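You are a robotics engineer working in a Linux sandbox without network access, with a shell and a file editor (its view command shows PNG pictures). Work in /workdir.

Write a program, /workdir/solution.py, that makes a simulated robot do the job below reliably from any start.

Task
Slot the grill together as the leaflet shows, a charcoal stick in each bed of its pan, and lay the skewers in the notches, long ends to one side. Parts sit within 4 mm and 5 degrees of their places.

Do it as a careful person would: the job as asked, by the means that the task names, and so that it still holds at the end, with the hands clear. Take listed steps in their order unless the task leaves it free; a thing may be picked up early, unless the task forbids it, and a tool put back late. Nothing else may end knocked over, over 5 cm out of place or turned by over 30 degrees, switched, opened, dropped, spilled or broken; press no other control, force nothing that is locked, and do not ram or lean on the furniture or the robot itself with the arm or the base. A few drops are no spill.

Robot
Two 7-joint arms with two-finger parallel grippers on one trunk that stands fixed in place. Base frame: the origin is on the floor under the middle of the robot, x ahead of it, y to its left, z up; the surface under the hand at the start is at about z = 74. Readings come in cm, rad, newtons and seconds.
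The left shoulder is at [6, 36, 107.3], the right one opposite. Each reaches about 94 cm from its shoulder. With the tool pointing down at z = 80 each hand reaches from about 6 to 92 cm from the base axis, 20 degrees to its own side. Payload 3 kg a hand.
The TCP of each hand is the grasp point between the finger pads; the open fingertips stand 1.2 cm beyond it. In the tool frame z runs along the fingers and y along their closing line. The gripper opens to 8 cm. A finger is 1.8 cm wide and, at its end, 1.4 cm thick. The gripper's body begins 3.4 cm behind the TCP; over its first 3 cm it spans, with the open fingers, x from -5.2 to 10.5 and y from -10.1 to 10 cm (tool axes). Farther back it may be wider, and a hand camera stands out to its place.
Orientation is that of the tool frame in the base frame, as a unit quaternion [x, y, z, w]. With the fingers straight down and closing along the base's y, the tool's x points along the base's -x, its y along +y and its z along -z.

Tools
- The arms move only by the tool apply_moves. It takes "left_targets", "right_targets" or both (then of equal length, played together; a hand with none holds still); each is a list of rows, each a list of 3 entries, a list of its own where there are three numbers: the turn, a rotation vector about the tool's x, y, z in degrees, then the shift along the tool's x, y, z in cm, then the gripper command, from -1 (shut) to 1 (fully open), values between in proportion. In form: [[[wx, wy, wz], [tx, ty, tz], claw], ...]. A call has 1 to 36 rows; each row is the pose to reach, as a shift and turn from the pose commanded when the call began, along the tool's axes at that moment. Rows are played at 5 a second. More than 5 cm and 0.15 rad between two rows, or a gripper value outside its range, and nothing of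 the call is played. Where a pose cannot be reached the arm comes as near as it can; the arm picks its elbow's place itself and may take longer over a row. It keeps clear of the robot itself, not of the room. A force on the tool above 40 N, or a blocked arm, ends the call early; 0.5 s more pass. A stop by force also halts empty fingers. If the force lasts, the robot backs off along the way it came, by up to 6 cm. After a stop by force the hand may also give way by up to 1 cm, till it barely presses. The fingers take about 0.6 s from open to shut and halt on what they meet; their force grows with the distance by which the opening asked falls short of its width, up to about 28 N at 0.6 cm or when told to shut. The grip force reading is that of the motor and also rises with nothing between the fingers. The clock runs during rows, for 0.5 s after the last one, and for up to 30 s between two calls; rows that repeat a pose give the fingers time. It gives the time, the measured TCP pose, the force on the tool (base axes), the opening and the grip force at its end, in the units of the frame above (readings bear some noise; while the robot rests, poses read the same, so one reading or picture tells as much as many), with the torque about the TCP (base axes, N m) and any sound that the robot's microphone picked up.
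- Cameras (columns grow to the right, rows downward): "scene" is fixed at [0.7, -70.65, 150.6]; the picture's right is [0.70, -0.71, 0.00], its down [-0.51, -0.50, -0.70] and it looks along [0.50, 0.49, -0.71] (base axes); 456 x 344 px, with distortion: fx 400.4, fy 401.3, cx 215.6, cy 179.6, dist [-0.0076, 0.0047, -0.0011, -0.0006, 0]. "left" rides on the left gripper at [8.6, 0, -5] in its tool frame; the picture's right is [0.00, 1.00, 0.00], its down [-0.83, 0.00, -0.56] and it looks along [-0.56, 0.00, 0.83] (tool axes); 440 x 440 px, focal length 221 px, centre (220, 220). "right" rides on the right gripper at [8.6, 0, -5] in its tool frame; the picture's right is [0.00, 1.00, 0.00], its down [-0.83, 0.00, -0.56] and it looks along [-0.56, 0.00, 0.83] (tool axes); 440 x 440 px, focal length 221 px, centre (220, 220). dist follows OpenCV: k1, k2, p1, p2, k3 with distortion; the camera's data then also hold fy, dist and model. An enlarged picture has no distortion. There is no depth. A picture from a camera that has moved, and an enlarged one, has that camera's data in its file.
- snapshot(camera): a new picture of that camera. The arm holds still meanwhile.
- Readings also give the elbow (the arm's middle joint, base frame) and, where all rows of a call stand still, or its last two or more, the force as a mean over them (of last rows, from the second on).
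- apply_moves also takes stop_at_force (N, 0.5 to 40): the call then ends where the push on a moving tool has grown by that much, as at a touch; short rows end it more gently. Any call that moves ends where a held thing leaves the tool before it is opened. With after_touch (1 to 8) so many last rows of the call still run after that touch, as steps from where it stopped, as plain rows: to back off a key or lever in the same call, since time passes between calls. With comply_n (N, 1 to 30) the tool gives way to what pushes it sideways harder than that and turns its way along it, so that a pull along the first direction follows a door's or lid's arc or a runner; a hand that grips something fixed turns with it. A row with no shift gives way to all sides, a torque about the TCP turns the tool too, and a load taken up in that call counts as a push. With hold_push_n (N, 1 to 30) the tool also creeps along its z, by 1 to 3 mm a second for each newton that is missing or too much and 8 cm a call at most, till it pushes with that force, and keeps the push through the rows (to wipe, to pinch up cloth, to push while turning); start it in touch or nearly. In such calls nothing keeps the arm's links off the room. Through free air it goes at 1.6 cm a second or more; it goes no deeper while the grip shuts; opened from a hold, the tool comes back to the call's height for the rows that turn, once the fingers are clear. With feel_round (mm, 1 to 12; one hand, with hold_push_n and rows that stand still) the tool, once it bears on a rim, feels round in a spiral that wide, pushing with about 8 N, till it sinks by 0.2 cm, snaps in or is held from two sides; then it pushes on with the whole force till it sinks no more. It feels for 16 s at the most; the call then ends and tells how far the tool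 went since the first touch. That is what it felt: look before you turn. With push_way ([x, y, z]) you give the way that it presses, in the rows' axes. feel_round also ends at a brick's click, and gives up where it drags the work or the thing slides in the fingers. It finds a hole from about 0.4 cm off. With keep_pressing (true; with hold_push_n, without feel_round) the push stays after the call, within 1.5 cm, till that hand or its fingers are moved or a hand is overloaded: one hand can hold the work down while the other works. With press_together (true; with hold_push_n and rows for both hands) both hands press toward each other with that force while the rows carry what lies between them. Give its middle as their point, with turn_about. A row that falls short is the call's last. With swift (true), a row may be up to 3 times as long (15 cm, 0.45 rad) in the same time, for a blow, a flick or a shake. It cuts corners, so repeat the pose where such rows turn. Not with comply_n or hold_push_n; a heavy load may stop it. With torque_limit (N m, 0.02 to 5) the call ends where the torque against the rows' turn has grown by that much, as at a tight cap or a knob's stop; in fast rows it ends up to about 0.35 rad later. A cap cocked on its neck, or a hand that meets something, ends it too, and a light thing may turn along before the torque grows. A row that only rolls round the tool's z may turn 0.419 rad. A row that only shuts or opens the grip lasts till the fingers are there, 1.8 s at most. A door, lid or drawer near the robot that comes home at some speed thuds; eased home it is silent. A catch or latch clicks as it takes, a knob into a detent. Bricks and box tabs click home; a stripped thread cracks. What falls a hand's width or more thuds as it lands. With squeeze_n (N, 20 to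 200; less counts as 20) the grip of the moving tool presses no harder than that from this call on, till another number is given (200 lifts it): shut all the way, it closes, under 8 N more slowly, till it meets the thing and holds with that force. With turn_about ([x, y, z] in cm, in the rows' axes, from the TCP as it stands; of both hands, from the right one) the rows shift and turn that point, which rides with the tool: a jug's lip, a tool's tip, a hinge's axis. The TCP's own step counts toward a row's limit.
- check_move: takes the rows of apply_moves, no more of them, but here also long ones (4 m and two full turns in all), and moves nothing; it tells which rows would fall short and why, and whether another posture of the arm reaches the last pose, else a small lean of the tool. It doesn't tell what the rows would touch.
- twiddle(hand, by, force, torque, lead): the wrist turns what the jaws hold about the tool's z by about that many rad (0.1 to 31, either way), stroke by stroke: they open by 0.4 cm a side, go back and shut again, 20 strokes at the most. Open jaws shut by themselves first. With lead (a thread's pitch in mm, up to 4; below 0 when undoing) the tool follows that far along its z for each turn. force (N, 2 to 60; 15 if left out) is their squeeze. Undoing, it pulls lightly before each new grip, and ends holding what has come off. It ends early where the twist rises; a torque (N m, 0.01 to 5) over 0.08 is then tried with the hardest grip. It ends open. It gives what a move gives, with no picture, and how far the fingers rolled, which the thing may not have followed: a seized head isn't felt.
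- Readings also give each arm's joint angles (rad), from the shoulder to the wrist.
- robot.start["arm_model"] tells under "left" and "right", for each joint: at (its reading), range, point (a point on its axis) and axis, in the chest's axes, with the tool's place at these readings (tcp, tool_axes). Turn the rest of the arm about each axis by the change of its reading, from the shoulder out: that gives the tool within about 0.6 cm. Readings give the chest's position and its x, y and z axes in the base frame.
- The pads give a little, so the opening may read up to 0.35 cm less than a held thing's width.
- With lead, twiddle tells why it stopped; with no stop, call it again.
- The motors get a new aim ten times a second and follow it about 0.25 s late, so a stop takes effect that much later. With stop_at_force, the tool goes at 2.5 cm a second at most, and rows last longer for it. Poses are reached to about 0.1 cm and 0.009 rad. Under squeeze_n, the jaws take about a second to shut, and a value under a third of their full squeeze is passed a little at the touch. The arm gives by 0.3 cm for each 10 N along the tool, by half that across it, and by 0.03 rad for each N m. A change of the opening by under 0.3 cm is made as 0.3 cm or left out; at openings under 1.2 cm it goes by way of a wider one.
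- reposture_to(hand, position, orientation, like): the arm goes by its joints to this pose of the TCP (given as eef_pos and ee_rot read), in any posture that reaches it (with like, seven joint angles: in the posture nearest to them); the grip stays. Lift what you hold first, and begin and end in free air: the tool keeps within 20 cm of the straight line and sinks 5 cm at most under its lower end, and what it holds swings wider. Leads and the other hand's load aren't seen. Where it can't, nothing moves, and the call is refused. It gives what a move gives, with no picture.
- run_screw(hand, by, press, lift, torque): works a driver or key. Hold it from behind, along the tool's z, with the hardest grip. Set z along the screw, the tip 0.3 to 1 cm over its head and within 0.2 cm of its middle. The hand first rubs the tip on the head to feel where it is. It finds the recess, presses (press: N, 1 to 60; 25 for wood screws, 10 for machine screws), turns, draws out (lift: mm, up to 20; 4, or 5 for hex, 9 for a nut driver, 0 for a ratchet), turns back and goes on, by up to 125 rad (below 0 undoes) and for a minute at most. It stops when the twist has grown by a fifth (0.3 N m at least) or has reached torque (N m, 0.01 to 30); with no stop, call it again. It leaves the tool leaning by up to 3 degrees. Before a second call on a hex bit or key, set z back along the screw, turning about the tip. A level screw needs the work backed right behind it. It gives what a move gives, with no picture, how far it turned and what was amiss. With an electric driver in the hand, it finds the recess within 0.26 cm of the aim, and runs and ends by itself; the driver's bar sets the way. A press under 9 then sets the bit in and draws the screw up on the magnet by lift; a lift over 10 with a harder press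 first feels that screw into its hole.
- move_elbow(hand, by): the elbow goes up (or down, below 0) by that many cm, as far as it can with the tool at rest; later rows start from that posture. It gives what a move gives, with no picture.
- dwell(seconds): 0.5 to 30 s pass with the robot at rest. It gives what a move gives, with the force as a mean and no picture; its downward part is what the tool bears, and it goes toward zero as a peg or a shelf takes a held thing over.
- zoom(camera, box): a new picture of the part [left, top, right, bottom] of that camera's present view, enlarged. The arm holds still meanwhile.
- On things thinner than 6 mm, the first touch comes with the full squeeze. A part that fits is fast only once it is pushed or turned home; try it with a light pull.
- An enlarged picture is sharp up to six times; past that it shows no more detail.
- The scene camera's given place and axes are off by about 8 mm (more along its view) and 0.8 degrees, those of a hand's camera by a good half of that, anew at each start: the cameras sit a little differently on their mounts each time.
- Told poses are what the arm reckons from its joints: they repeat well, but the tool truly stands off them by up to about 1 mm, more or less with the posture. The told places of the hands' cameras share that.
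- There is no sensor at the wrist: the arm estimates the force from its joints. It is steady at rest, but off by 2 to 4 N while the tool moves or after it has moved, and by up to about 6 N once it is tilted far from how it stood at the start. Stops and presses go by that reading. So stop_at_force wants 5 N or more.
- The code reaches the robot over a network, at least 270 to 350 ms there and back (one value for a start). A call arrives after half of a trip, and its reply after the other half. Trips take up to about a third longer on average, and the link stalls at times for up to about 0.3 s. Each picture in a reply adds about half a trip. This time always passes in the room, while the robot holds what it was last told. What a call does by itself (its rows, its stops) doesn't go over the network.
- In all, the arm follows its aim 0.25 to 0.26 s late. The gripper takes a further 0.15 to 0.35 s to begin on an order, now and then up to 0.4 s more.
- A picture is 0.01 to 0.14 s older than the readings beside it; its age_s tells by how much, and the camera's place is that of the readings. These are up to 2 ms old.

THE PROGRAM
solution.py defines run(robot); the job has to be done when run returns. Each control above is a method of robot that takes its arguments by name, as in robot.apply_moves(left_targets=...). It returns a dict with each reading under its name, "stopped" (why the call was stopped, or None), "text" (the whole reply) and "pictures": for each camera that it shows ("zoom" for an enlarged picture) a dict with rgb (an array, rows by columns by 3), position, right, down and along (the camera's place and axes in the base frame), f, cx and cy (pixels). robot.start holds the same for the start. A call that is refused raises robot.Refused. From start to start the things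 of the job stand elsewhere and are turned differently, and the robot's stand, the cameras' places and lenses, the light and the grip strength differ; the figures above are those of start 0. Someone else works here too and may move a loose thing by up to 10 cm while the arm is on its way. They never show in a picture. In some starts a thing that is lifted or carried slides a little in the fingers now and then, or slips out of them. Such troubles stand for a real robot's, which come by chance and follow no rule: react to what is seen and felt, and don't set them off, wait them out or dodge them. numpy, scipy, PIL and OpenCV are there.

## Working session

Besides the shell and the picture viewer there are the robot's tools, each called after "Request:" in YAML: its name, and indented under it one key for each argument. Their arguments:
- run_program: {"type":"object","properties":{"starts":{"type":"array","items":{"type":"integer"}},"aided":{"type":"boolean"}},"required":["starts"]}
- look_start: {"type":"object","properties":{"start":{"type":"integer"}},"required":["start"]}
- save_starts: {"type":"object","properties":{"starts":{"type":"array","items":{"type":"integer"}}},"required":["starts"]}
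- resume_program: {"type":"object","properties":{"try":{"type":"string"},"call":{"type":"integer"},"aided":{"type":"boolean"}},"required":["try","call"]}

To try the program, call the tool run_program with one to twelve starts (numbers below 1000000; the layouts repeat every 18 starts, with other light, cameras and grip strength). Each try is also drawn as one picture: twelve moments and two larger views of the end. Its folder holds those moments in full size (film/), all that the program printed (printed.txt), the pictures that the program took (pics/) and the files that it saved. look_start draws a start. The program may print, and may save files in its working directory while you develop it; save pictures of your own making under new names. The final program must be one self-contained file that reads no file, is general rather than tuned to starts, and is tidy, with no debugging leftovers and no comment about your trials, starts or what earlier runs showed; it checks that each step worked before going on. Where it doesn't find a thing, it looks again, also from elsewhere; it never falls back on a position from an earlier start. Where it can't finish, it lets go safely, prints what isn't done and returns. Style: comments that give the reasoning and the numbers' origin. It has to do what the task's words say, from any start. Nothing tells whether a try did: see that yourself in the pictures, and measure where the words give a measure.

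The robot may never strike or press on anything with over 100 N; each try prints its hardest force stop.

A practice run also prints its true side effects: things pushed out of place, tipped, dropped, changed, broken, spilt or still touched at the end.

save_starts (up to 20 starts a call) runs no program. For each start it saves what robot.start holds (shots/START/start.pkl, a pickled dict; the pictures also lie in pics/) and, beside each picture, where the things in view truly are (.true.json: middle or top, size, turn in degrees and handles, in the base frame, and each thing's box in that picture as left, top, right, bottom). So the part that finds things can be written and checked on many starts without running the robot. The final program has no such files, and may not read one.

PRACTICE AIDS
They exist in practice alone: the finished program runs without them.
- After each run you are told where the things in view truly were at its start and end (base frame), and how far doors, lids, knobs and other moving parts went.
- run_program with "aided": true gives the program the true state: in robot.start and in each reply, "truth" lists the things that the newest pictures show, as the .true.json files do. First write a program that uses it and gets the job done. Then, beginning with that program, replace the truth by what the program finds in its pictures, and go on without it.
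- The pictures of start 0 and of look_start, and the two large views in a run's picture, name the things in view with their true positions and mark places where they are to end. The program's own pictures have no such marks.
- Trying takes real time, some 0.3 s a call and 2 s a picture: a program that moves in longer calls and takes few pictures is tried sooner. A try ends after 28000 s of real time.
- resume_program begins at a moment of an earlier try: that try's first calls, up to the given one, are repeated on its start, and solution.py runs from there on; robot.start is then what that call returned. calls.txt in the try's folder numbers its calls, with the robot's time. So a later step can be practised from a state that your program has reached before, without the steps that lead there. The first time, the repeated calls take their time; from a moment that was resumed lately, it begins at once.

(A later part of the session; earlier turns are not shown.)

```bash
cd /workdir && ls -la src dev | head -80 && wc -l src/*.py && cat dev/build.sh && cat dev/wrap.py
```

```text
dev:
total 22972
drwxr-xr-x 2 agent agent     4096 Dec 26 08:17 .
drwxr-xr-x 9 agent agent     4096 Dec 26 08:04 ..
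-rw-r--r-- 1 agent agent     3460 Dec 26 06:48 ba.py
-rwxr-xr-x 1 agent agent      176 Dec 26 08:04 build.sh
-rw-r--r-- 1 agent agent     2210 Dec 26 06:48 cam.py
-rw-r--r-- 1 agent agent      598 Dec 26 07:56 chk.py
-rw-r--r-- 1 agent agent     3860 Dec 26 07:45 core.py
-rw-r--r-- 1 agent agent     2693 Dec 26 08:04 dry.py
-rw-r--r-- 1 agent agent      233 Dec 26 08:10 ed.py
-rw-r--r-- 1 agent agent     3997 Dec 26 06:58 edg.py
-rw-r--r-- 1 agent agent     1188 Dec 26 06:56 fing0.py
-rw-r--r-- 1 agent agent      528 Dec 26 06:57 finger.npy
-rw-r--r-- 1 agent agent      528 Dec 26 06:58 finger2.npy
-rw-r--r-- 1 agent agent     5263 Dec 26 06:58 fitall.py
-rw-r--r-- 1 agent agent     2929 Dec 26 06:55 fitbase.py
-rw-r--r-- 1 agent agent    46310 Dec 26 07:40 fitted.pkl
-rw-r--r-- 1 agent agent      262 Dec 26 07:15 lg.sh
-rw-r--r-- 1 agent agent     1584 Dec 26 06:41 lib0.py
-rw-r--r-- 1 agent agent     2221 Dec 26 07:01 lib1.py
-rw-r--r-- 1 agent agent      330 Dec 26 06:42 mont.py
-rw-r--r-- 1 agent agent     6102 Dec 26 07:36 mounts.pkl
-rw-r--r-- 1 agent agent      683 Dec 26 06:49 o1.py
-rw-r--r-- 1 agent agent     1141 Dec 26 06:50 o2.py
-rw-r--r-- 1 agent agent      461 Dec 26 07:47 pan1.py
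-rw-r--r-- 1 agent agent     1649 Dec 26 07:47 pan2.py
-rw-r--r-- 1 agent agent 23234240 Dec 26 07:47 panviews.pkl
-rw-r--r-- 1 agent agent      498 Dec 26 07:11 show.py
-rw-r--r-- 1 agent agent     1133 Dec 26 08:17 stock.py
-rw-r--r-- 1 agent agent      652 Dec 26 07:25 sv.py
-rw-r--r-- 1 agent agent      800 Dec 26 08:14 t1.py
-rw-r--r-- 1 agent agent      814 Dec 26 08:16 t2.py
-rw-r--r-- 1 agent agent      342 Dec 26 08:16 t3.py
-rw-r--r-- 1 agent agent      650 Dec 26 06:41 tab.py
-rw-r--r-- 1 agent agent    20152 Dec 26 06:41 tab.txt
-rw-r--r-- 1 agent agent     1854 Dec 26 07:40 tc.pkl
-rw-r--r-- 1 agent agent     3488 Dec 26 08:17 w0.pkl
-rw-r--r-- 1 agent agent     3488 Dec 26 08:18 w1.pkl
-rw-r--r-- 1 agent agent     3488 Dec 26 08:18 w10.pkl
-rw-r--r-- 1 agent agent     3488 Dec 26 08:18 w11.pkl
-rw-r--r-- 1 agent agent     3488 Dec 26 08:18 w12.pkl
-rw-r--r-- 1 agent agent     3488 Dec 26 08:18 w13.pkl
-rw-r--r-- 1 agent agent     3488 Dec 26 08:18 w14.pkl
-rw-r--r-- 1 agent agent     3488 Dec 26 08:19 w15.pkl
-rw-r--r-- 1 agent agent     3488 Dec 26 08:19 w16.pkl
-rw-r--r-- 1 agent agent     3488 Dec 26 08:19 w17.pkl
-rw-r--r-- 1 agent agent     3488 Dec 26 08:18 w2.pkl
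-rw-r--r-- 1 agent agent     3488 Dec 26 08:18 w3.pkl
-rw-r--r-- 1 agent agent     3488 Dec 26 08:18 w4.pkl
-rw-r--r-- 1 agent agent     3488 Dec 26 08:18 w5.pkl
-rw-r--r-- 1 agent agent     3488 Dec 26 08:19 w6.pkl
-rw-r--r-- 1 agent agent     3488 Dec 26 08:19 w7.pkl
-rw-r--r-- 1 agent agent     3488 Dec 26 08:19 w8.pkl
-rw-r--r-- 1 agent agent     3488 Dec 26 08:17 w9.pkl
-rw-r--r-- 1 agent agent     3797 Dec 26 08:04 wrap.py

src:
total 88
drwxr-xr-x 2 agent agent  4096 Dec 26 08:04 .
drwxr-xr-x 9 agent agent  4096 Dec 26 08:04 ..
-rw-r--r-- 1 agent agent  6963 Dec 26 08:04 a_geom.py
-rw-r--r-- 1 agent agent  7712 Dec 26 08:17 b_shapes.py
-rw-r--r-- 1 agent agent 13465 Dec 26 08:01 c_view.py
-rw-r--r-- 1 agent agent  7385 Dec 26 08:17 d_world.py
-rw-r--r-- 1 agent agent  8487 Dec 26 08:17 e_arm.py
-rw-r--r-- 1 agent agent 15508 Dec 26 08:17 f_plan.py
-rw-r--r-- 1 agent agent 10985 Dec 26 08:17 g_job.py
  184 src/a_geom.py
  153 src/b_shapes.py
  267 src/c_view.py
  172 src/d_world.py
  159 src/e_arm.py
  278 src/f_plan.py
  243 src/g_job.py
 1456 total
#!/bin/sh
# build.sh [dev]
cd /workdir; cat src/[a-z]_*.py > solution.py
[ "$1" = dev ] && cat dev/wrap.py >> solution.py
python -m py_compile solution.py && wc -l solution.py


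# ================================================================ development wrapper
import pickle, time, traceback
np.set_printoptions(precision=2, suppress=True, linewidth=200)
_LOG = []
_STATE = {"t": 0, "n": 0, "truth": None, "file": None}
def _log(*a):
    line = " ".join(str(x) for x in a)
    _LOG.append(line)
    if _STATE["file"]: print("#%d t%.0f" % (_STATE["n"], _STATE["t"]), line, file=_STATE["file"], flush=True)
def _p(pose): return "%s y%.1f" % (pose[:3, 3], heading(pose[:3, 0]))
_NAMES = {"base": "grill base", "end plate": "grill end plate", "side plate": "notched side plate", "pan": "charcoal pan", "charcoal stick": "charcoal stick", "skewer": "pork skewer"}
_MID = {"base": (0, 0, 2), "end plate": (0, 0, 5), "side plate": (0, 0, 3.8), "pan": (0, 0, 1.2), "charcoal stick": (0, 0, 0), "skewer": (3.15, 0, 0)}
def _err(name, pose):
    T = _STATE["truth"]
    if not T or name not in _NAMES: return ""
    mid = carry(pose, np.array([_MID[name]], float))[0]
    c = [np.array(t.get("middle", t.get("centre", t.get("position", [0, 0, 0]))), float) for t in T if t.get("name") == _NAMES[name]]
    return "err %s" % (mid - min(c, key=lambda x: norm(x - mid))) if c else ""
class _Rec:
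    def __init__(s, robot):
        s.r, s.calls, s.start, s.Refused = robot, [], robot.start, robot.Refused
    def __getattr__(s, name):
        def call(**kw):
            r = getattr(s.r, name)(**kw)
            s.calls.append((name, kw, r))
            _STATE["n"] += 1; _STATE["t"] = r.get("time", 0)
            if r.get("truth") and r.get("pictures"): _STATE["truth"] = r["truth"]
            _STATE["last"] = r
            extra = [l for l in r["text"].split("\n") if not l.startswith(("left_", "right_", "chest", "time", "left joints", "right joints", "truth"))]
            if name == "apply_moves" and (r["stopped"] or extra): _log("   REPLY", r["stopped"], [e[:200] for e in extra if e != r["stopped"]])
            return r
        return call
def _wrap(cls, name, after):
    f = getattr(cls, name)
    def g(s, *a, **k):
        t = time.process_time(); r = f(s, *a, **k); after(s, r, time.process_time() - t, *a, **k); return r
    setattr(cls, name, g)
def _after_play(s, r, dt, poses, **k):
    L = _STATE["last"]; m = s.read(L); d = step_between(poses[-1], m)
    _log("  play", s.side[0], len(poses), _p(poses[-1]), "off %.2f %.1f" % (norm(d[:3]), norm(d[3:])), "op", s.opening, "F", L[s.side + "_contact_force"],
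         "elb", (np.array(L[s.side + "_elbow"]) - s.joints(m)[1]).round(0), "gentle" if k else "")
_wrap(Arm, "play", _after_play)
_wrap(World, "fit", lambda s, r, dt, shape, pose, spread, views, others: _log(" fit", shape.name, len(views), _p(r[0]), "step", step_between(pose, r[0]), "sup %.2f" % r[1], _err(shape.name, r[0])))
_wrap(World, "search", lambda s, r, dt, shape, *a: _log("search", shape.name, "none" if r is None else _p(r), "%.1fs" % dt))
_wrap(Arm, "calibrate", lambda s, r, dt: _log("mount", s.side, step_between(CAMERA_MOUNT, s.mount)))
_wrap(Job, "next_plan", lambda s, r, dt: _log("PLAN", r and "%s %s cost %.1f from %s to %s grip %s" % (r.arm.side, r.thing.shape.name, r.cost, _p(r.thing.pose), _p(r.target), step_between(DOWN, r.grip.pick)), "%.1fs" % dt))
_recover = Job.recover
def _rec(s, *a):
    _log("TROUBLE", traceback.format_exc().strip().split("\n")[-1]); return _recover(s, *a)
Job.recover = _rec
_run = run
def run(robot):
    _STATE["file"] = open("log.txt", "w"); rec = _Rec(robot); t = time.process_time()
    try:
        _run(rec)
    except Exception:
        _log(traceback.format_exc()); print(traceback.format_exc()[-600:])
    finally:
        pickle.dump((robot.start, rec.calls), open("rec.pkl", "wb"))
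        print("calls", len(rec.calls), "time %.0f cpu %.0f" % (_STATE["t"], time.process_time() - t))
```

```bash
cd /workdir && cat src/a_*.py src/b_*.py
```

```text
"""Builds the skewer grill of the leaflet: end plates, pan, charcoal, side plates, skewers.

Lengths are in cm and poses are 4x4 matrices in the base frame. The parts' sizes were measured
in calibrated close-ups of the hand cameras; the robot's figures come from its description.
"""
import itertools
from collections import namedtuple

import cv2
import numpy as np
from numpy.linalg import inv, norm
from scipy.ndimage import gaussian_filter1d, grey_dilation
from scipy.spatial.transform import Rotation

TABLE = 74.0
UP = np.array([0.0, 0.0, 1.0])
# The tool with its fingers straight down; its camera then looks ahead along x.
DOWN = np.diag([-1.0, 1, -1, 1])


class Trouble(Exception):
    """A step did not work out."""


# ---------------------------------------------------------------- geometry

def shift(x=0.0, y=0.0, z=0.0):
    pose = np.eye(4)
    pose[:3, 3] = x, y, z
    return pose


def turn(x=0.0, y=0.0, z=0.0):
    """The pose of a rotation vector given in degrees."""
    pose = np.eye(4)
    pose[:3, :3] = Rotation.from_rotvec([x, y, z], degrees=True).as_matrix()
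    return pose


def steps_to_poses(steps):
    """Poses of steps (x, y, z, then a rotation vector in degrees), one or many."""
    steps = np.asarray(steps, float)
    poses = np.zeros(steps.shape[:-1] + (4, 4))
    poses[..., :3, :3] = Rotation.from_rotvec(steps[..., 3:], degrees=True).as_matrix()
    poses[..., :3, 3] = steps[..., :3]
    poses[..., 3, 3] = 1
    return poses


def spin(degrees):
    """Turns about z, one or many."""
    return steps_to_poses(np.multiply.outer(degrees, np.eye(6)[5]))


def step_between(start, end):
    """The step, in the axes of start, that leads to end."""
    change = inv(start) @ end
    return np.r_[change[:3, 3], Rotation.from_matrix(change[:3, :3]).as_rotvec(degrees=True)]


def close(first, second, distance, angle):
    step = step_between(first, second)
    return norm(step[:3]) <= distance and norm(step[3:]) <= angle


def carry(pose, points):
    """Points of a frame (or of many frames), as the outer frame has them."""
    return points @ np.swapaxes(pose[..., :3, :3], -1, -2) + pose[..., None, :3, 3]


def unit(vectors):
    return vectors / np.maximum(norm(vectors, axis=-1, keepdims=True), 1e-9)


def dot(first, second):
    return (first * second).sum(-1)


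def heading(vectors):
    return np.degrees(np.arctan2(vectors[..., 1], vectors[..., 0]))


def lattice(xs, ys, zs):
    return np.array(list(itertools.product(*map(np.atleast_1d, (xs, ys, zs)))), float)


CUBE = lattice((-1, 1), (-1, 1), (-1, 1))


def box(x, y, z, pose=np.eye(4)):
    """A one-box solid. Each span is (low, high), or a half size about zero.

    A solid is an array of boxes, each the matrix that maps the cube of +-1 onto it, so that
    pose @ solid moves it.
    """
    spans = np.array([span if np.ndim(span) else (-span, span) for span in (x, y, z)], float)
    return (pose @ shift(*spans.mean(1)) @ np.diag([*np.ptp(spans, axis=1) / 2, 1]))[None]


def beams(starts, ends, half):
    """Boxes of square section that hold the rods from starts to ends."""
    along = (ends - starts) / 2
    side = unit(np.cross(along, UP + 0.01))
    columns = [along + half * unit(along), half * side, half * unit(np.cross(along, side)),
               starts + along]
    return np.concatenate([np.stack(columns, -1), np.tile([0, 0, 0, 1], (len(along), 1, 1))], 1)


def join(solids):
    return np.concatenate([np.zeros((0, 4, 4)), *solids])


def stack(poses):
    return np.reshape(list(poses), (-1, 4, 4))


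def swept(poses, solid):
    """The solid at all of these poses."""
    return join(poses[:, None] @ solid)


def clearance(first, second):
    """The gap between two solids by separating axes: never more than the true one."""
    apart = first[:, None, :3, 3] - second[None, :, :3, 3]
    radius = [norm(solid[:, :3, :3], axis=(1, 2)) for solid in (first, second)]
    i, j = np.nonzero(norm(apart, axis=2) < radius[0][:, None] + radius[1] + 5)
    if not len(i):
        return 5.0
    a, b = first[i, :3, :3].swapaxes(1, 2), second[j, :3, :3].swapaxes(1, 2)
    sides = np.concatenate([a, b], 1)
    axes = unit(np.concatenate([sides, np.cross(a[:, :, None], b[:, None]).reshape(-1, 9, 3)], 1))
    gaps = abs(axes @ apart[i, j, :, None])[..., 0] - abs(axes @ sides.swapaxes(1, 2)).sum(2)
    return min(5.0, np.where(norm(axes, axis=2) > 0.5, gaps, -np.inf).max(1).min())


def hidden(points, eye, solid):
    """Which points have a box of the solid between them and the eye."""
    if not len(points):
        return np.zeros(0, bool)
    # Only boxes near the cone from the eye round the points can hide any.
    middle, offsets = points.mean(0), solid[:, :3, 3] - eye
    ahead = np.clip(offsets @ (middle - eye) / np.sum((middle - eye) ** 2), 0, 1)[:, None]
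    beside = norm(offsets - ahead * (middle - eye), axis=1) - norm(solid[:, :3, :3], axis=(1, 2))
    solid = solid[beside < ahead[:, 0] * norm(points - middle, axis=1).max() + 2]
    into = inv(solid)
    start = carry(into, points)
    way = carry(into, eye[None]) - start
    way[abs(way) < 1e-9] = 1e-9
    # The boxes are shrunk by 0.6 mm, so that they do not hide their own edges.
    size = np.maximum(1 - 0.06 / norm(solid[:, :3, :3], axis=1), 0.2)[:, None]
    low, high = (-size - start) / way, (size - start) / way
    enter, leave = np.minimum(low, high).max(2), np.maximum(low, high).min(2)
    return (np.maximum(enter, 0) < np.minimum(leave, 1)).any(0)


def edge(start, end, faces=(UP, UP), crease=True, spacing=0.3):
    """Samples of an edge: point, direction, the normals of its two faces, and whether it shows
    when both of these face the camera (on black things only the outline does)."""
    start, end = np.array(start, float), np.array(end, float)
    count = max(1, round(norm(end - start) / spacing))
    points = start + ((np.arange(count) + 0.5) / count)[:, None] * (end - start)
    rest = np.r_[unit(end - start), faces[0], faces[1], crease]
    return np.hstack([points, np.tile(rest, (count, 1))])


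def carry_edges(pose, edges):
    moved = edges.copy()
    moved[:, :12] = (edges[:, :12].reshape(-1, 4, 3) @ pose[:3, :3].T).reshape(-1, 12)
    moved[:, :3] += pose[:3, 3]
    return moved


def prism(outline, low, high, pose, crease=False, spacing=0.3):
    """The edges of an anticlockwise outline in the xy plane of pose, drawn out along its z."""
    corners = np.c_[outline, np.zeros(len(outline))]
    following = np.roll(corners, -1, 0)
    normals = unit(np.cross(following - corners, UP))
    edges = []
    for k, (a, b) in enumerate(zip(corners, following)):
        edges += [edge(a + z * UP, b + z * UP, (normals[k], side * UP), crease, spacing)
                  for z, side in ((low, -1), (high, 1))]
        if np.cross(normals[k - 1], normals[k])[2] > 0:
            edges.append(edge(a + low * UP, a + high * UP, normals[[k - 1, k]], crease, spacing))
    return carry_edges(pose, np.vstack(edges))


# ---------------------------------------------------------------- shapes

class Shape:
    """What a kind of thing is like, in its own frame (x along its length, z up).

    solid serves for collisions and for what it hides, edges for fitting, and patches for finding
    it: (colour, weight, points), the colour being expected there or, under a weight below zero,
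    not expected. The first patch has the colour by which the thing is looked for.
    """

    def __init__(self, name, solid, edges=np.zeros((0, 13)), patches=()):
        self.name, self.solid, self.edges, self.patches = name, solid, edges, patches
        self.corners = carry(solid, CUBE).reshape(-1, 3)
        self.rest = -self.corners[:, 2].min()


def both(*values):
    return [side * value for value in values for side in (1, -1)]


def mirrored(half):
    """A closed outline from its right half, which runs from the bottom to the top."""
    return np.array(half + [(-x, z) for x, z in half[::-1]], float)


def fourfold(lines):
    """Level edges seen from above, each with its mirror images in x and y."""
    return np.vstack([edge(*(np.array(line) * [x, y, 1])) for line in lines
                      for x in (1, -1) for y in (1, -1)])


def lathe(profile, sides=16):
    """The edges of a body turned about x, from its profile of (x, radius)."""
    def radial(k):
        return np.array([0, np.cos(2 * np.pi * k / sides), np.sin(2 * np.pi * k / sides)])

    along, edges = np.array([1.0, 0, 0]), []
    for k in range(sides):
        for (x0, r0), (x1, r1) in zip(profile, profile[1:]):
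            faces = [unit(radial(k + half) * (x1 - x0) + along * (r0 - r1)) for half in both(0.5)]
            edges.append(edge(x0 * along + r0 * radial(k), x1 * along + r1 * radial(k), faces, False))
        for x, r in (profile[0], profile[-1]):
            edges.append(edge(x * along + r * radial(k), x * along + r * radial(k + 1),
                              (radial(k + 0.5), np.sign(x) * along), False))
    return np.vstack(edges)


SLOTS = both(12.5)
SLITS = both(4.5)
BEDS = both(2.8, 8.4)
NOTCHES = 3.4 * np.arange(-3, 4)
UPRIGHT = turn(x=90)

BASE = Shape(
    "base",
    join([box(15, 7.5, (0, 1.6))] + [box(1.8, 7.2, (1.6, 4), shift(x)) for x in SLOTS]),
    fourfold([((0, y, 1.63), (9.6, y, 1.63)) for y in (6.5, 7.39)]
             + [((10.54, 0, 1.65), (10.54, 6, 1.65))]
             + [((x, 0, 4), (x, 5.5, 4)) for x in (10.92, 12.09, 12.9, 14.04)]
             + [((11.2, y, 4), (13.8, y, 4)) for y in (6.32, 7.04)]
             + [((x, 5.87, 4), (x + 0.7, 5.87, 4)) for x in (11.1, 13.1)]),
    [("brown", 1, lattice(both(11.5, 13.5), np.arange(-6, 7, 2), 4)),
     ("grey", 1, lattice(np.arange(-8, 9, 4), (-5.5, 0, 5.5), 1.6))])

END_PLATE = Shape(
    "end plate",
    join([box(6, 0.15, (0, 7))] + [box(1.95, 0.15, (7, 10), shift(x)) for x in both(4.05)]),
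    prism(mirrored([(6, 0), (6, 10), (5.08, 10), (4.69, 9.2), (4.69, 7.5), (4.31, 7.5), (4.31, 9.2),
                    (3.92, 10), (2.68, 10), (2.05, 8.5), (2.05, 7)]), -0.15, 0.15, UPRIGHT),
    [("black", 1, np.vstack([lattice(both(1.8, 5.3), 0, (3, 4.8, 6.3)), lattice(both(3.3), 0, (7.5, 9))])),
     ("black", -0.5, np.vstack([lattice(both(7.2), 0, (3, 6, 9)), lattice(both(3.5), 0, 11.5)]))])

SIDE_PLATE = Shape(
    "side plate",
    box(14.5, 0.15, (0, 7.6)),
    prism(mirrored([(11.92, 0), (12.31, 0.8), (12.31, 2.5), (12.69, 2.5), (12.69, 0.8), (13.08, 0),
                    (14.5, 0), (14.5, 7.6)]
                   + [(x + dx, z) for x in NOTCHES[:3:-1] for dx, z in ((1.2, 7.6), (0, 6.4), (-1.2, 7.6))]
                   + [(1.2, 7.6), (0.01, 6.4)]), -0.15, 0.15, UPRIGHT, crease=True),
    [("grey", 1, lattice(both(1.7, 5.1, 8.5, 12, 13, 14), 0, 7.6)),
     ("grey", -0.5, lattice(both(1.7, 5.1, 8.5, 12, 13, 14), both(0.8), 7.6))])

PAN = Shape(
    "pan",
    join([box(12, 4, (0, 0.45))]
         + [box(12, 0.1, (0, 2.4), shift(y=y)) for y in both(3.9)]
         + [box(0.1, 4, (0, 2.4), shift(x)) for x in both(11.9)]
         + [box(0.9, 2, (2.2, 2.4), shift(x)) for x in both(12.9)]
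         + [box(1.12, 3.7, (0.45, 1.15), shift(x)) for x in (0, 5.6, -5.6)]),
    fourfold([((x, 0, 1.15), (x, 3.4, 1.15)) for x in (1.12, 4.48, 6.76, 10.08)]
             + [((0, 3.96, 2.43), (11.7, 3.96, 2.43)), ((11.8, 0, 2.43), (11.8, 3.7, 2.43)),
                ((13.8, 0, 2.4), (13.8, 2, 2.4)), ((12.2, 2, 2.4), (13.8, 2, 2.4))]),
    [("grey", 1, np.vstack([lattice(both(0.3, 5.6, 10.8), (-3, 0, 3), 1.2),
                            lattice(both(13), both(1.2), 2.4)])),
     ("grey", -0.7, np.vstack([lattice(both(3, 9), both(5.6), 1.2), lattice(both(15), both(1), 2.4)]))])

# A charcoal stick is a hexagonal prism that lies on a flat; its frame is at its middle.
STICK = Shape(
    "charcoal stick",
    join([box(3.3, 0.875, 1.5, turn(x=angle)) for angle in (0, 60, 120)]),
    prism(1.75 * np.array([(np.sin(a), -np.cos(a)) for a in np.arange(6) * np.pi / 3]), -3.3, 3.3,
          turn(y=90)),
    [("black", 1, lattice(both(0.9, 2.7), both(0.9), 0)),
     ("black", -0.7, np.vstack([lattice(both(0.9, 2.7), both(3), 0),
                                lattice(both(4.8), both(0.8), 0)]))])

# A skewer's frame is at the middle of the meat, with x toward the long end.
SKEWER = Shape(
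    "skewer",
    join([box((-6.2, 12.5), 0.42, 0.42), box(3.3, 1.05, 1.05)]),
    lathe([(-6.22, 0.47), (-3.58, 0.47), (-2.7, 0.98), (-1.4, 1.1), (1.4, 1.1), (2.7, 0.98),
           (3.58, 0.46), (12.52, 0.39)]),
    [("meat", 1, lattice(both(0.9, 2.6), both(0.45), 0)),
     ("stalk", 1, lattice([-5.6, -4.4, *np.linspace(4.4, 11.9, 6)], 0, 0)),
     ("meat", -0.3, lattice(both(1.3), both(1.8), 0))])

HOLDER = Shape("plate holder", join([box(7, 8.2, (0, 0.8)), box(5.1, 8.2, (0, 2.5))]))
# The plates stand 4 cm apart on the holder's floor, the end plates side by side.
HOLDER_PLACES = [(shape, shift(0, y, 0.8)) for shape, y in
                 ((END_PLATE, -6), (END_PLATE, -2), (SIDE_PLATE, 2), (SIDE_PLATE, 6))]

TRAY = Shape(
    "skewer board",
    box(15.5, 10.4, (0, 1)),
    fourfold([((0, 10, 1), (15, 10, 1)), ((15.1, 0, 1), (15.1, 10, 1))]),
    [("green", 1, np.vstack([lattice(both(2.1, 6.4, 10.7), both(3, 9.2), 1), lattice(both(14.4), both(3, 9.2), 1)])),
     ("green", -1, np.vstack([lattice(both(4, 12), both(11), 1), lattice(both(16.2), both(3, 8), 1)]))])

# The leaflet is an A3 tent card that leans back by 25 degrees; its frame is at its front foot.
LEAFLET_FACE = turn(x=-25)
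LEAFLET = Shape(
    "leaflet",
    join([box(21.2, (0, 0.3), (0, 30), LEAFLET_FACE), box(21.2, (0, 19), (0, 0.2)),
          box(21.2, (8, 19), (0, 17))]),
    carry_edges(LEAFLET_FACE, np.vstack(
        [edge(a, b, [(0, -1, 0)] * 2, spacing=0.6) for a, b in
         (((-21, 0, 0.1), (21, 0, 0.1)), ((21, 0, 0), (21, 0, 29)), ((-21, 0, 0), (-21, 0, 29)))])),
    [("white", 1, carry(LEAFLET_FACE, np.vstack([lattice(np.linspace(-20, 20, 9), 0, 1.2),
                                                 lattice(both(20.2, 10.3), 0, (6, 11))]))),
     ("wood", 0.7, lattice(np.linspace(-20, 20, 9), -1.2, 0)),
     ("wood", 0.7, lattice(both(22.5, 25), (1, 3, 5), 0))])


def hand_solid(opening):
    """The gripper in its tool frame: fingertips, shafts, palm, and the two boxes on its sides."""
    half = opening / 2
    fingers = [box(1.1, np.sort(side * (half + np.array(y))), z) for side in (1, -1)
               for y, z in (((0, 1.32), (-0.65, 1.2)), ((0.6, 1.9), (-1.45, -0.65)),
                            ((1.1, 2.4), (-3.4, -1.45)))]
    return join(fingers + [box(1.8, 10.1, (-4.4, -3.35)), box(2.7, 10.2, (-10, -4.4)),
                           box((-5.3, 0), 4.5, (-10, -4.6)), box((0, 10.6), 2.5, (-9.5, -4.2))])
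```

```bash
cd /workdir && cat src/c_*.py src/d_*.py
```

```text
# ---------------------------------------------------------------- pictures

# Colours as ranges of lightness, red over green, and green over blue. All three are logarithms
# relative to the table's wood in the same camera, which cancels exposure and colour cast.
COLOURS = {
    "wood": ((-0.6, 0.4), (-0.08, 0.07), (-0.14, 0.13)),
    "black": ((-9, -0.66), (-0.3, 0.04), (-0.5, -0.08)),
    "grey": ((-0.7, 0.8), (-0.24, -0.05), (-0.4, -0.16)),
    "white": ((-0.2, 0.8), (-0.24, -0.05), (-0.45, -0.16)),
    "brown": ((-9, -0.1), (0.06, 9), (-0.3, 9)),
    "meat": ((-0.6, 9), (0.03, 9), (-0.4, -0.08)),
    "stalk": ((-0.45, 9), (-0.32, -0.1), (-0.13, 9)),
    "green": ((-9, 0.1), (-9, -0.19), (-0.28, 9)),
}
COLOUR_SOFTNESS = 0.2, 0.04, 0.06


def tints(logs):
    return np.stack([logs.mean(-1), logs[..., 0] - logs[..., 1], logs[..., 1] - logs[..., 2]], -1)


def wood_colour(views):
    """The commonest warm colour of the table in front of the robot, as logarithms."""
    spots = lattice(np.arange(45, 85), np.arange(-45, 50), TABLE)
    logs = np.log(np.vstack([view.sample(view.rgb, spots)[0][view.frames(view.project(spots))]
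                             for view in views]) + 4)
    warmth = logs[:, 0] - logs[:, 2]
    colour = np.median(logs[warmth > np.median(warmth)], 0)
    for _ in range(8):
        weights = np.exp(-0.5 * np.square(tints(logs - colour) / COLOUR_SOFTNESS).sum(1))
        colour = weights @ logs / weights.sum()
    return colour


class View:
    """A picture with the pose of its camera (x right, y down, z along the view)."""

    def __init__(self, picture, camera, hand=join([]), wood=None):
        self.rgb = np.asarray(picture["rgb"], np.float32)
        self.focal = picture["f"]
        self.centre = np.array([picture["cx"], picture["cy"]]) - 0.5
        self.size = np.array(self.rgb.shape[1::-1])
        self.camera = camera
        self.hand = hand
        self.wood = wood
        self.maps = {}
        # The root evens out the grain and brings up edges in dark places.
        self.tones = np.sqrt(self.rgb * 255)

    @property
    def eye(self):
        return self.camera[:3, 3]

    def project(self, points):
        local = (points - self.eye) @ self.camera[:3, :3]
        return local[..., :2] / np.maximum(local[..., 2:], 0.5) * self.focal + self.centre

    def frames(self, pixels, margin=0):
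        return ((pixels >= margin) & (pixels <= self.size - 1 - margin)).all(-1)

    def at_height(self, pixels, height):
        rays = np.c_[(pixels - self.centre) / self.focal, np.ones(len(pixels))]
        rays = rays @ self.camera[:3, :3].T
        return self.eye + rays * (height - self.eye[2]) / np.minimum(rays[:, 2:], -0.01)

    def sample(self, image, points):
        """The image's values where the points appear, and which of them are in the picture."""
        pixels = self.project(points)
        columns, rows = np.moveaxis(np.clip(pixels + 0.5, 0, self.size - 1).astype(int), -1, 0)
        return image[rows, columns], self.frames(pixels)

    def colour_map(self, colour):
        """How well each pixel has that colour, from 0 to 1."""
        if colour not in self.maps:
            tint = tints(np.log(cv2.GaussianBlur(self.rgb, (0, 0), 0.6) + 4) - self.wood)
            low, high = np.transpose(COLOURS[colour])
            inside = np.minimum(tint - low, high - tint) / COLOUR_SOFTNESS + 0.5
            self.maps[colour] = np.clip(inside, 0, 1).prod(2).astype(np.float32)
        return self.maps[colour]

    def uncovered(self, solid):
        """The pixels that show neither the solid nor the camera's own hand."""
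        mask = np.ones(self.rgb.shape[:2], np.uint8)
        boxes = carry(join([solid, self.hand]), CUBE)
        for corners in boxes[((boxes - self.eye) @ self.camera[:3, 2]).max(1) > 0.5]:
            outline = cv2.convexHull(np.rint(self.project(corners)).astype(np.int32))
            cv2.fillConvexPoly(mask, outline, 0)
        return cv2.erode(mask, None)

    def visible_edges(self, pose, edges, solid, most=500):
        """Those edge samples of a thing at pose that this view shows past the solid."""
        placed = carry_edges(pose, edges)
        sight = unit(self.eye - placed[:, :3])
        facing = (placed[:, 6:12].reshape(-1, 2, 3) * sight[:, None]).sum(2) > 0
        shown = np.where(placed[:, 12] > 0, facing.any(1), facing.sum(1) == 1)
        shown &= abs((sight * placed[:, 3:6]).sum(1)) < 0.97
        shown &= self.frames(self.project(placed[:, :3]), 5)
        shown[shown] = ~hidden(placed[shown, :3], self.eye, join([solid, self.hand]))
        chosen = np.flatnonzero(shown)
        return edges[chosen[np.linspace(0, len(chosen) - 1, min(most, len(chosen))).astype(int)]]

    def contrast_across(self, pose, edges, reach):
        """For each edge sample: the contrast at half-pixel offsets across its picture, out to
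        reach, and how many pixels it moves that way for each unit of a step of the pose."""
        def pixels_at(step):
            return self.project(carry(pose @ steps_to_poses(step), edges[:, :3]))

        pixels = pixels_at(np.zeros(6))
        along = unit(self.project(carry(pose, edges[:, :3] + 0.01 * edges[:, 3:6])) - pixels)
        across = along[:, ::-1] * [-1, 1]
        rates = ((pixels_at(0.01 * np.eye(6)) - pixels) * across).sum(2).T / 0.01
        offsets = np.arange(-2 * reach - 6, 2 * reach + 7) / 2
        line = pixels[:, None] + offsets[:, None] * across[:, None]
        tones = sum(cv2.remap(self.tones, (line + k * along[:, None]).astype(np.float32), None,
                              cv2.INTER_LINEAR, borderMode=cv2.BORDER_REPLICATE)
                    for k in (-2, -1, 0, 1, 2)) / 5
        slope = gaussian_filter1d(tones, 1.6, axis=1, order=1)[:, 6:-6]
        return 2 * norm(slope, axis=2), rates


def best_step(contrast, rates, spread, prior, rng):
    """The step that puts most edge samples on contrast, by a search from blurred to sharp."""
    merit = np.log(contrast / (contrast + 6) + 1e-3)
    middle, rows = contrast.shape[1] // 2, np.arange(len(rates))
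    steps = np.vstack([np.zeros(6), rng.normal(size=(3000, 6)) * spread])
    for blur in (6, 4, 2.5, 1.5, 1, 0.6):
        # Peaks are widened, not averaged: an average would favour cluttered places.
        bell = -np.square(np.arange(-int(5 * blur), int(5 * blur) + 1) / 2 / blur) / 2
        widened = np.exp(grey_dilation(merit, structure=bell[None]))
        columns = np.clip(np.rint(2 * steps @ rates.T).astype(int) + middle, 0, 2 * middle)
        score = widened[rows, columns].mean(1) - 0.001 * prior(steps)
        best = steps[np.argsort(-score)[:100]]
        scatter = inv(rates.T @ rates / len(rates) / (0.35 * blur) ** 2 + np.diag(4 / spread ** 2))
        jitter = rng.normal(size=(1400, 6)) @ np.linalg.cholesky(scatter).T
        steps = np.vstack([best, np.repeat(best, 14, 0) + jitter])
    return best[0]


def nearest_peaks(contrast):
    """The offset in pixels of each row's likeliest peak, and whether it has one."""
    middle = contrast.shape[1] // 2
    before, here, after = contrast[:, :-2], contrast[:, 1:-1], contrast[:, 2:]
    offsets = np.arange(1 - middle, middle) / 2
    merit = ((here >= before) & (here > after)) * np.sqrt(here) * np.exp(-offsets ** 2 / 6)
    at = np.arange(len(contrast)), merit.argmax(1)
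    bend = np.minimum(before[at] - 2 * here[at] + after[at], -1e-6)
    # A contrast of 3 is about twice what the grain of a plain surface gives.
    found = (merit[at] > 0) & (here[at] > 3)
    return (offsets[at[1]] + 0.25 * (before[at] - after[at]) / bend) * found, found


def fit_edges(pose, spread, sights):
    """Fits a model to pictures. spread is the doubt about pose, as a step in its own axes;
    sights(pose) gives the views with the edge samples that each shows.

    Returns the pose and the share of the samples that lie on an edge of the picture.
    """
    first, spread, rng = pose, np.maximum(spread, 1e-3), np.random.default_rng(0)

    def measure(reach):
        parts = [view.contrast_across(pose, edges, reach) for view, edges in seen if len(edges)]
        return [np.vstack(column) for column in zip(*parts)]

    for scale in (1, 0.4, 0, 0, 0):
        seen = sights(pose)
        if sum(len(edges) for _, edges in seen) < 12:
            return first, 0.0
        gone = step_between(first, pose)
        contrast, rates = measure(4)
        if scale:
            reach = np.clip(3 * scale * np.percentile(norm(rates * spread, axis=1), 90), 6, 80)
            step = best_step(*measure(int(reach)), scale * spread,
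                             lambda steps: (((gone + steps) / spread) ** 2).sum(1), rng)
        else:
            offsets, found = nearest_peaks(contrast)
            step = np.zeros(6)
            for _ in range(6):
                # Cauchy weights; neighbouring samples share their errors, hence the 0.2.
                weights = 0.2 * found / (0.5 + (offsets - rates @ step) ** 2)
                normal = rates.T @ (rates * weights[:, None]) + np.diag(spread ** -2.0)
                step = np.linalg.solve(normal, rates.T @ (weights * offsets) - gone / spread ** 2)
        pose = pose @ steps_to_poses(step)
    return pose, np.mean(found & (abs(offsets - rates @ step) < 1))


def colour_share(colour, points, views, masks, doubt=1e-6):
    """How well points have a colour, as the mean of the views that show them, and how many do.
    With doubt, a point counts for less the fewer views show it."""
    total = count = 0
    for view, mask in zip(views, masks):
        value, framed = view.sample(np.where(mask, view.colour_map(colour), -1), points)
        shown = framed & (value >= 0)
        total, count = total + value * shown, count + shown
    return total / (count + doubt), count


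def likeness(shape, poses, views, masks):
    """How well the pictures have the shape's colours at each of these poses; 1 at the most."""
    score = sum(weight * colour_share(colour, carry(poses, points), views, masks, 0.2)[0].mean(-1)
                for colour, weight, points in shape.patches)
    return score / sum(max(weight, 0) for _, weight, _ in shape.patches)


def likeliest_pose(shape, rests, views, masks, allowed, rng):
    """Searches for a shape that lies as one of the rests, shifted and turned on the table.

    Guesses put a point of its first patch on a pixel of that colour; the best ones are bred.
    """
    colour, _, points = shape.patches[0]
    guesses = []
    for rest, (view, mask) in itertools.product(rests, zip(views, masks)):
        pixels = np.argwhere(view.colour_map(colour) * mask > 0.5)[:, ::-1]
        if len(pixels):
            count = 60000 // (len(rests) * len(views))
            poses = spin(rng.uniform(0, 360, count)) @ rest
            anchors = carry(poses, rng.choice(points, (count, 1)))[:, 0]
            spots = view.at_height(rng.choice(pixels, count), anchors[:, 2:])
            poses[:, :3, 3] += spots - anchors
            agreed = colour_share(colour, spots, views, masks)[0] > 0.4
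            guesses.append(poses[agreed & allowed(poses[:, :3, 3])])
    poses = rng.permutation(join(guesses))[:12000]
    if not len(poses):
        return None
    degrees_per_cm = 57 / norm(shape.corners, axis=1).max()
    for scatter in (1.2, 0.8, 0.5, 0.3, 0.15, 0):
        best = poses[np.argsort(-likeness(shape, poses, views, masks))[:150]]
        steps = rng.normal(size=(1500, 6)) * scatter * np.array([1, 1, 0, 0, 0, degrees_per_cm])
        poses = np.repeat(best, 10, 0)
        poses[:, :3, :3] = steps_to_poses(steps)[:, :3, :3] @ poses[:, :3, :3]
        poses[:, :3, 3] += steps[:, :3]
        poses = join([best, poses[allowed(poses[:, :3, 3])]])
    return best[0]


# The hand camera as the robot's description gives it, in the tool frame.
CAMERA_MOUNT = shift(8.6, 0, -5) @ turn(y=-34.2) @ turn(z=90)
# Edges of a finger that this camera sees (x, y outward from the pad's face, z), and the palm's.
FINGER_EDGES = [
    ((1.09, 0.06, -0.574), (1.113, 0.672, -0.591)), ((1.036, 0.807, -0.45), (1.033, 0.811, 0.8)),
    ((0.776, 0.108, 1.122), (0.891, 0.718, 1.047)), ((1.024, 1.295, -0.45), (1.012, 1.295, 0.749)),
    ((-0.628, 0.076, -0.567), (-0.618, 0.578, -0.585)),
    ((1.047, 1.466, -0.661), (1.172, 2.246, -2.024)),
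    ((-0.709, 0.717, -0.669), (-0.781, 1.186, -1.476)),
    ((1.186, 2.35, -2.254), (1.166, 2.357, -3.003))]
PALM_EDGE = (1.645, -5, -3.377), (1.645, 5, -3.377)


def true_mount(pictures):
    """Where a hand camera sits in the tool frame, from (picture, opening) pairs of the fingers."""
    seen = []
    for picture, opening in pictures:
        lines = [(np.array(line) + [0, opening / 2, 0]) * [1, side, 1]
                 for line in FINGER_EDGES for side in (1, -1)]
        edges = np.vstack([edge(*line, spacing=norm(line[1] - line[0]) / 8) for line in lines]
                          + [edge(*PALM_EDGE, spacing=0.25)])
        seen.append((View(picture, np.eye(4)), carry_edges(inv(CAMERA_MOUNT), edges)))

    def sights(pose):
        return [(view, edges[view.frames(view.project(carry(pose, edges[:, :3])), 5)])
                for view, edges in seen]

    # The description has the mounts off by a good half of 8 mm and 0.8 degrees, most along the view.
    error, support = max((fit_edges(shift(z=depth), [0.35, 0.35, 0.45, 0.3, 0.3, 0.3], sights)
                          for depth in (-0.8, 0, 0.8)), key=lambda fit: fit[1])
    return CAMERA_MOUNT @ inv(error), support


# ---------------------------------------------------------------- what stands where

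class Thing:
    """A shape at a pose. It rides with its parent (the base, the holder or a hand), if any."""

    def __init__(self, shape, pose, parent=None):
        self.shape, self.parent = shape, parent
        self.pose = pose

    @property
    def pose(self):
        return self.parent.pose @ self.local if self.parent else self.local

    @pose.setter
    def pose(self, pose):
        self.local = inv(self.parent.pose) @ pose if self.parent else pose

    @property
    def solid(self):
        return self.pose @ self.shape.solid

    def attach(self, parent):
        pose = self.pose
        self.parent = parent
        self.pose = pose


def assembled(shape, parts):
    """One shape of a thing and of the (shape, pose) parts that ride with it."""
    members = [(shape, np.eye(4))] + parts
    return Shape(shape.name, join([pose @ member.solid for member, pose in members]),
                 np.vstack([carry_edges(pose, member.edges) for member, pose in members]),
                 [(colour, weight, carry(pose, points)) for member, pose in members
                  for colour, weight, points in member.patches])


def levelled(pose):
    """The pose rolled about its x until its y is level."""
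    return pose @ turn(x=-np.degrees(np.arctan2(pose[2, 1], pose[2, 2])))


def resting(*heights):
    return [shift(z=TABLE + height) for height in heights]


def lying_spread(shape):
    """The doubt about a thing that was seen lying there; a skewer may lean on the board's edge."""
    if shape is SKEWER:
        return [0.4, 0.3, 0.3, 0.01, 2.5, 2]
    return [0.4, 0.4, 0.02 if shape is STICK else 0.1, 0.1, 0.1, 40 / np.ptp(shape.corners[:, 0])]


# What the job has: shape, count, and how high its frame is on the table (or on the skewer board).
# Large things come first, since what is found is left out of the later searches.
INVENTORY = [(BASE, 1, resting(0)), (LEAFLET, 1, resting(0)), (HOLDER, 1, resting(0)),
             (PAN, 1, resting(0)), (SKEWER, 7, resting(1.1, 2.1)), (TRAY, 1, resting(0)),
             (STICK, 4, resting(1.5))]
TABLE_SOLID = box((0, 130), 100, (TABLE - 5, TABLE))


class World:
    """The things found so far, and the finding and measuring of them in pictures."""

    def __init__(self):
        self.things = []
        self.footholds = np.zeros((0, 2), np.float32)
        self.rng = np.random.default_rng(0)

    def all(self, shape):
        return [thing for thing in self.things if thing.shape is shape]

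    @property
    def base(self):
        return next(iter(self.all(BASE)), None)

    def riders(self, thing):
        return [other for other in self.things if other.parent is thing]

    def group(self, thing):
        return [thing, *self.riders(thing)]

    def solid(self, *without):
        """Everything but these things, their riders, and what is in a hand."""
        return join([thing.solid for thing in self.things
                     if thing not in without and thing.parent not in without
                     and not isinstance(thing.parent, Arm)])

    def whole(self, thing):
        return assembled(thing.shape, [(rider.shape, rider.local) for rider in self.riders(thing)])

    def inside_table(self, place):
        """How far a place lies inside the ring of places where things stood, all on the table."""
        outline = cv2.convexHull(self.footholds)
        return cv2.pointPolygonTest(outline, (float(place[0]), float(place[1])), True)

    def fit(self, shape, pose, spread, views, others):
        """The pose that fits the pictures' edges, and the share of the edges that they show."""
        def sights(guess):
            solid = join([others, guess @ shape.solid])
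            return [(view, view.visible_edges(guess, shape.edges, solid, 900 // len(views)))
                    for view in views]

        pose, support = fit_edges(pose, np.array(spread, float), sights)
        return levelled(pose) if shape.name == SKEWER.name else pose, support

    def sight(self, thing, views, spread):
        """The pose in which the views show a thing with its riders, or None if they do not."""
        guess = thing.pose
        if thing.parent is None and thing.shape is not SKEWER:
            guess = shift(*guess[:2, 3], TABLE + thing.shape.rest) @ spin(heading(guess[:3, 0]))
        loads = [other.solid for other in self.things
                 if isinstance(other.parent, Arm) and other is not thing]
        pose, support = self.fit(self.whole(thing), guess, spread, views,
                                 join([self.solid(thing), *loads]))
        return pose if support > 0.5 else None

    def measure(self, thing, views, spread):
        pose = self.sight(thing, views, spread)
        if pose is None:
            raise Trouble(f"the {thing.shape.name} is not where it should be")
        thing.pose = pose

    def search(self, shape, rests, views, *without):
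        """The pose of a shape among the things not yet known, or None."""
        others = self.solid(*without)
        masks = [view.uncovered(self.solid(*without, *self.all(TRAY))) for view in views]
        refuted = []

        def allowed(places):
            # Nearer than 22 cm stands the robot itself.
            ahead = (places[:, 0] > 22) & (norm(places[:, :2], axis=1) < 130)
            return np.all([ahead, *(norm(places - place, axis=1) > 3 for place in refuted)], 0)

        for _ in range(3):
            guess = likeliest_pose(shape, rests, views, masks, allowed, self.rng)
            if guess is None:
                break
            pose, support = self.fit(shape, guess, lying_spread(shape), views, others)
            like = likeness(shape, pose, views, masks)
            if min(like, support) > 0.45 and like + support > 1.15:
                return pose
            refuted.append(guess[:3, 3])
        return None

    def take_stock(self, views):
        """Checks what is known and looks for what is not; returns the names of what is missing."""
        for thing in [thing for thing in self.things if thing.parent is None]:
            whole = self.whole(thing)
            if len(whole.edges):
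                pose = self.sight(thing, views, lying_spread(thing.shape))
                if pose is None and self.riders(thing):
                    pose = self.search(whole, resting(0), views, thing)
                if pose is not None:
                    thing.pose = pose
                elif not self.riders(thing):
                    self.things.remove(thing)
        missing = []
        for shape, count, rests in INVENTORY:
            parts = HOLDER_PLACES if shape is HOLDER else []
            while len(self.all(shape)) < count:
                pose = self.search(assembled(shape, parts) if parts else shape, rests, views)
                if pose is None:
                    missing.append(shape.name)
                    break
                thing = Thing(shape, pose)
                self.things += [thing] + [Thing(part, pose @ place, thing) for part, place in parts]
                # What is large stands on the table with all of its foot; a skewer may overhang.
                foot = thing.shape.corners * (0 if shape is SKEWER else 1)
                self.footholds = np.vstack([self.footholds, carry(pose, foot)[:, :2]], dtype=np.float32)
        return missing
```

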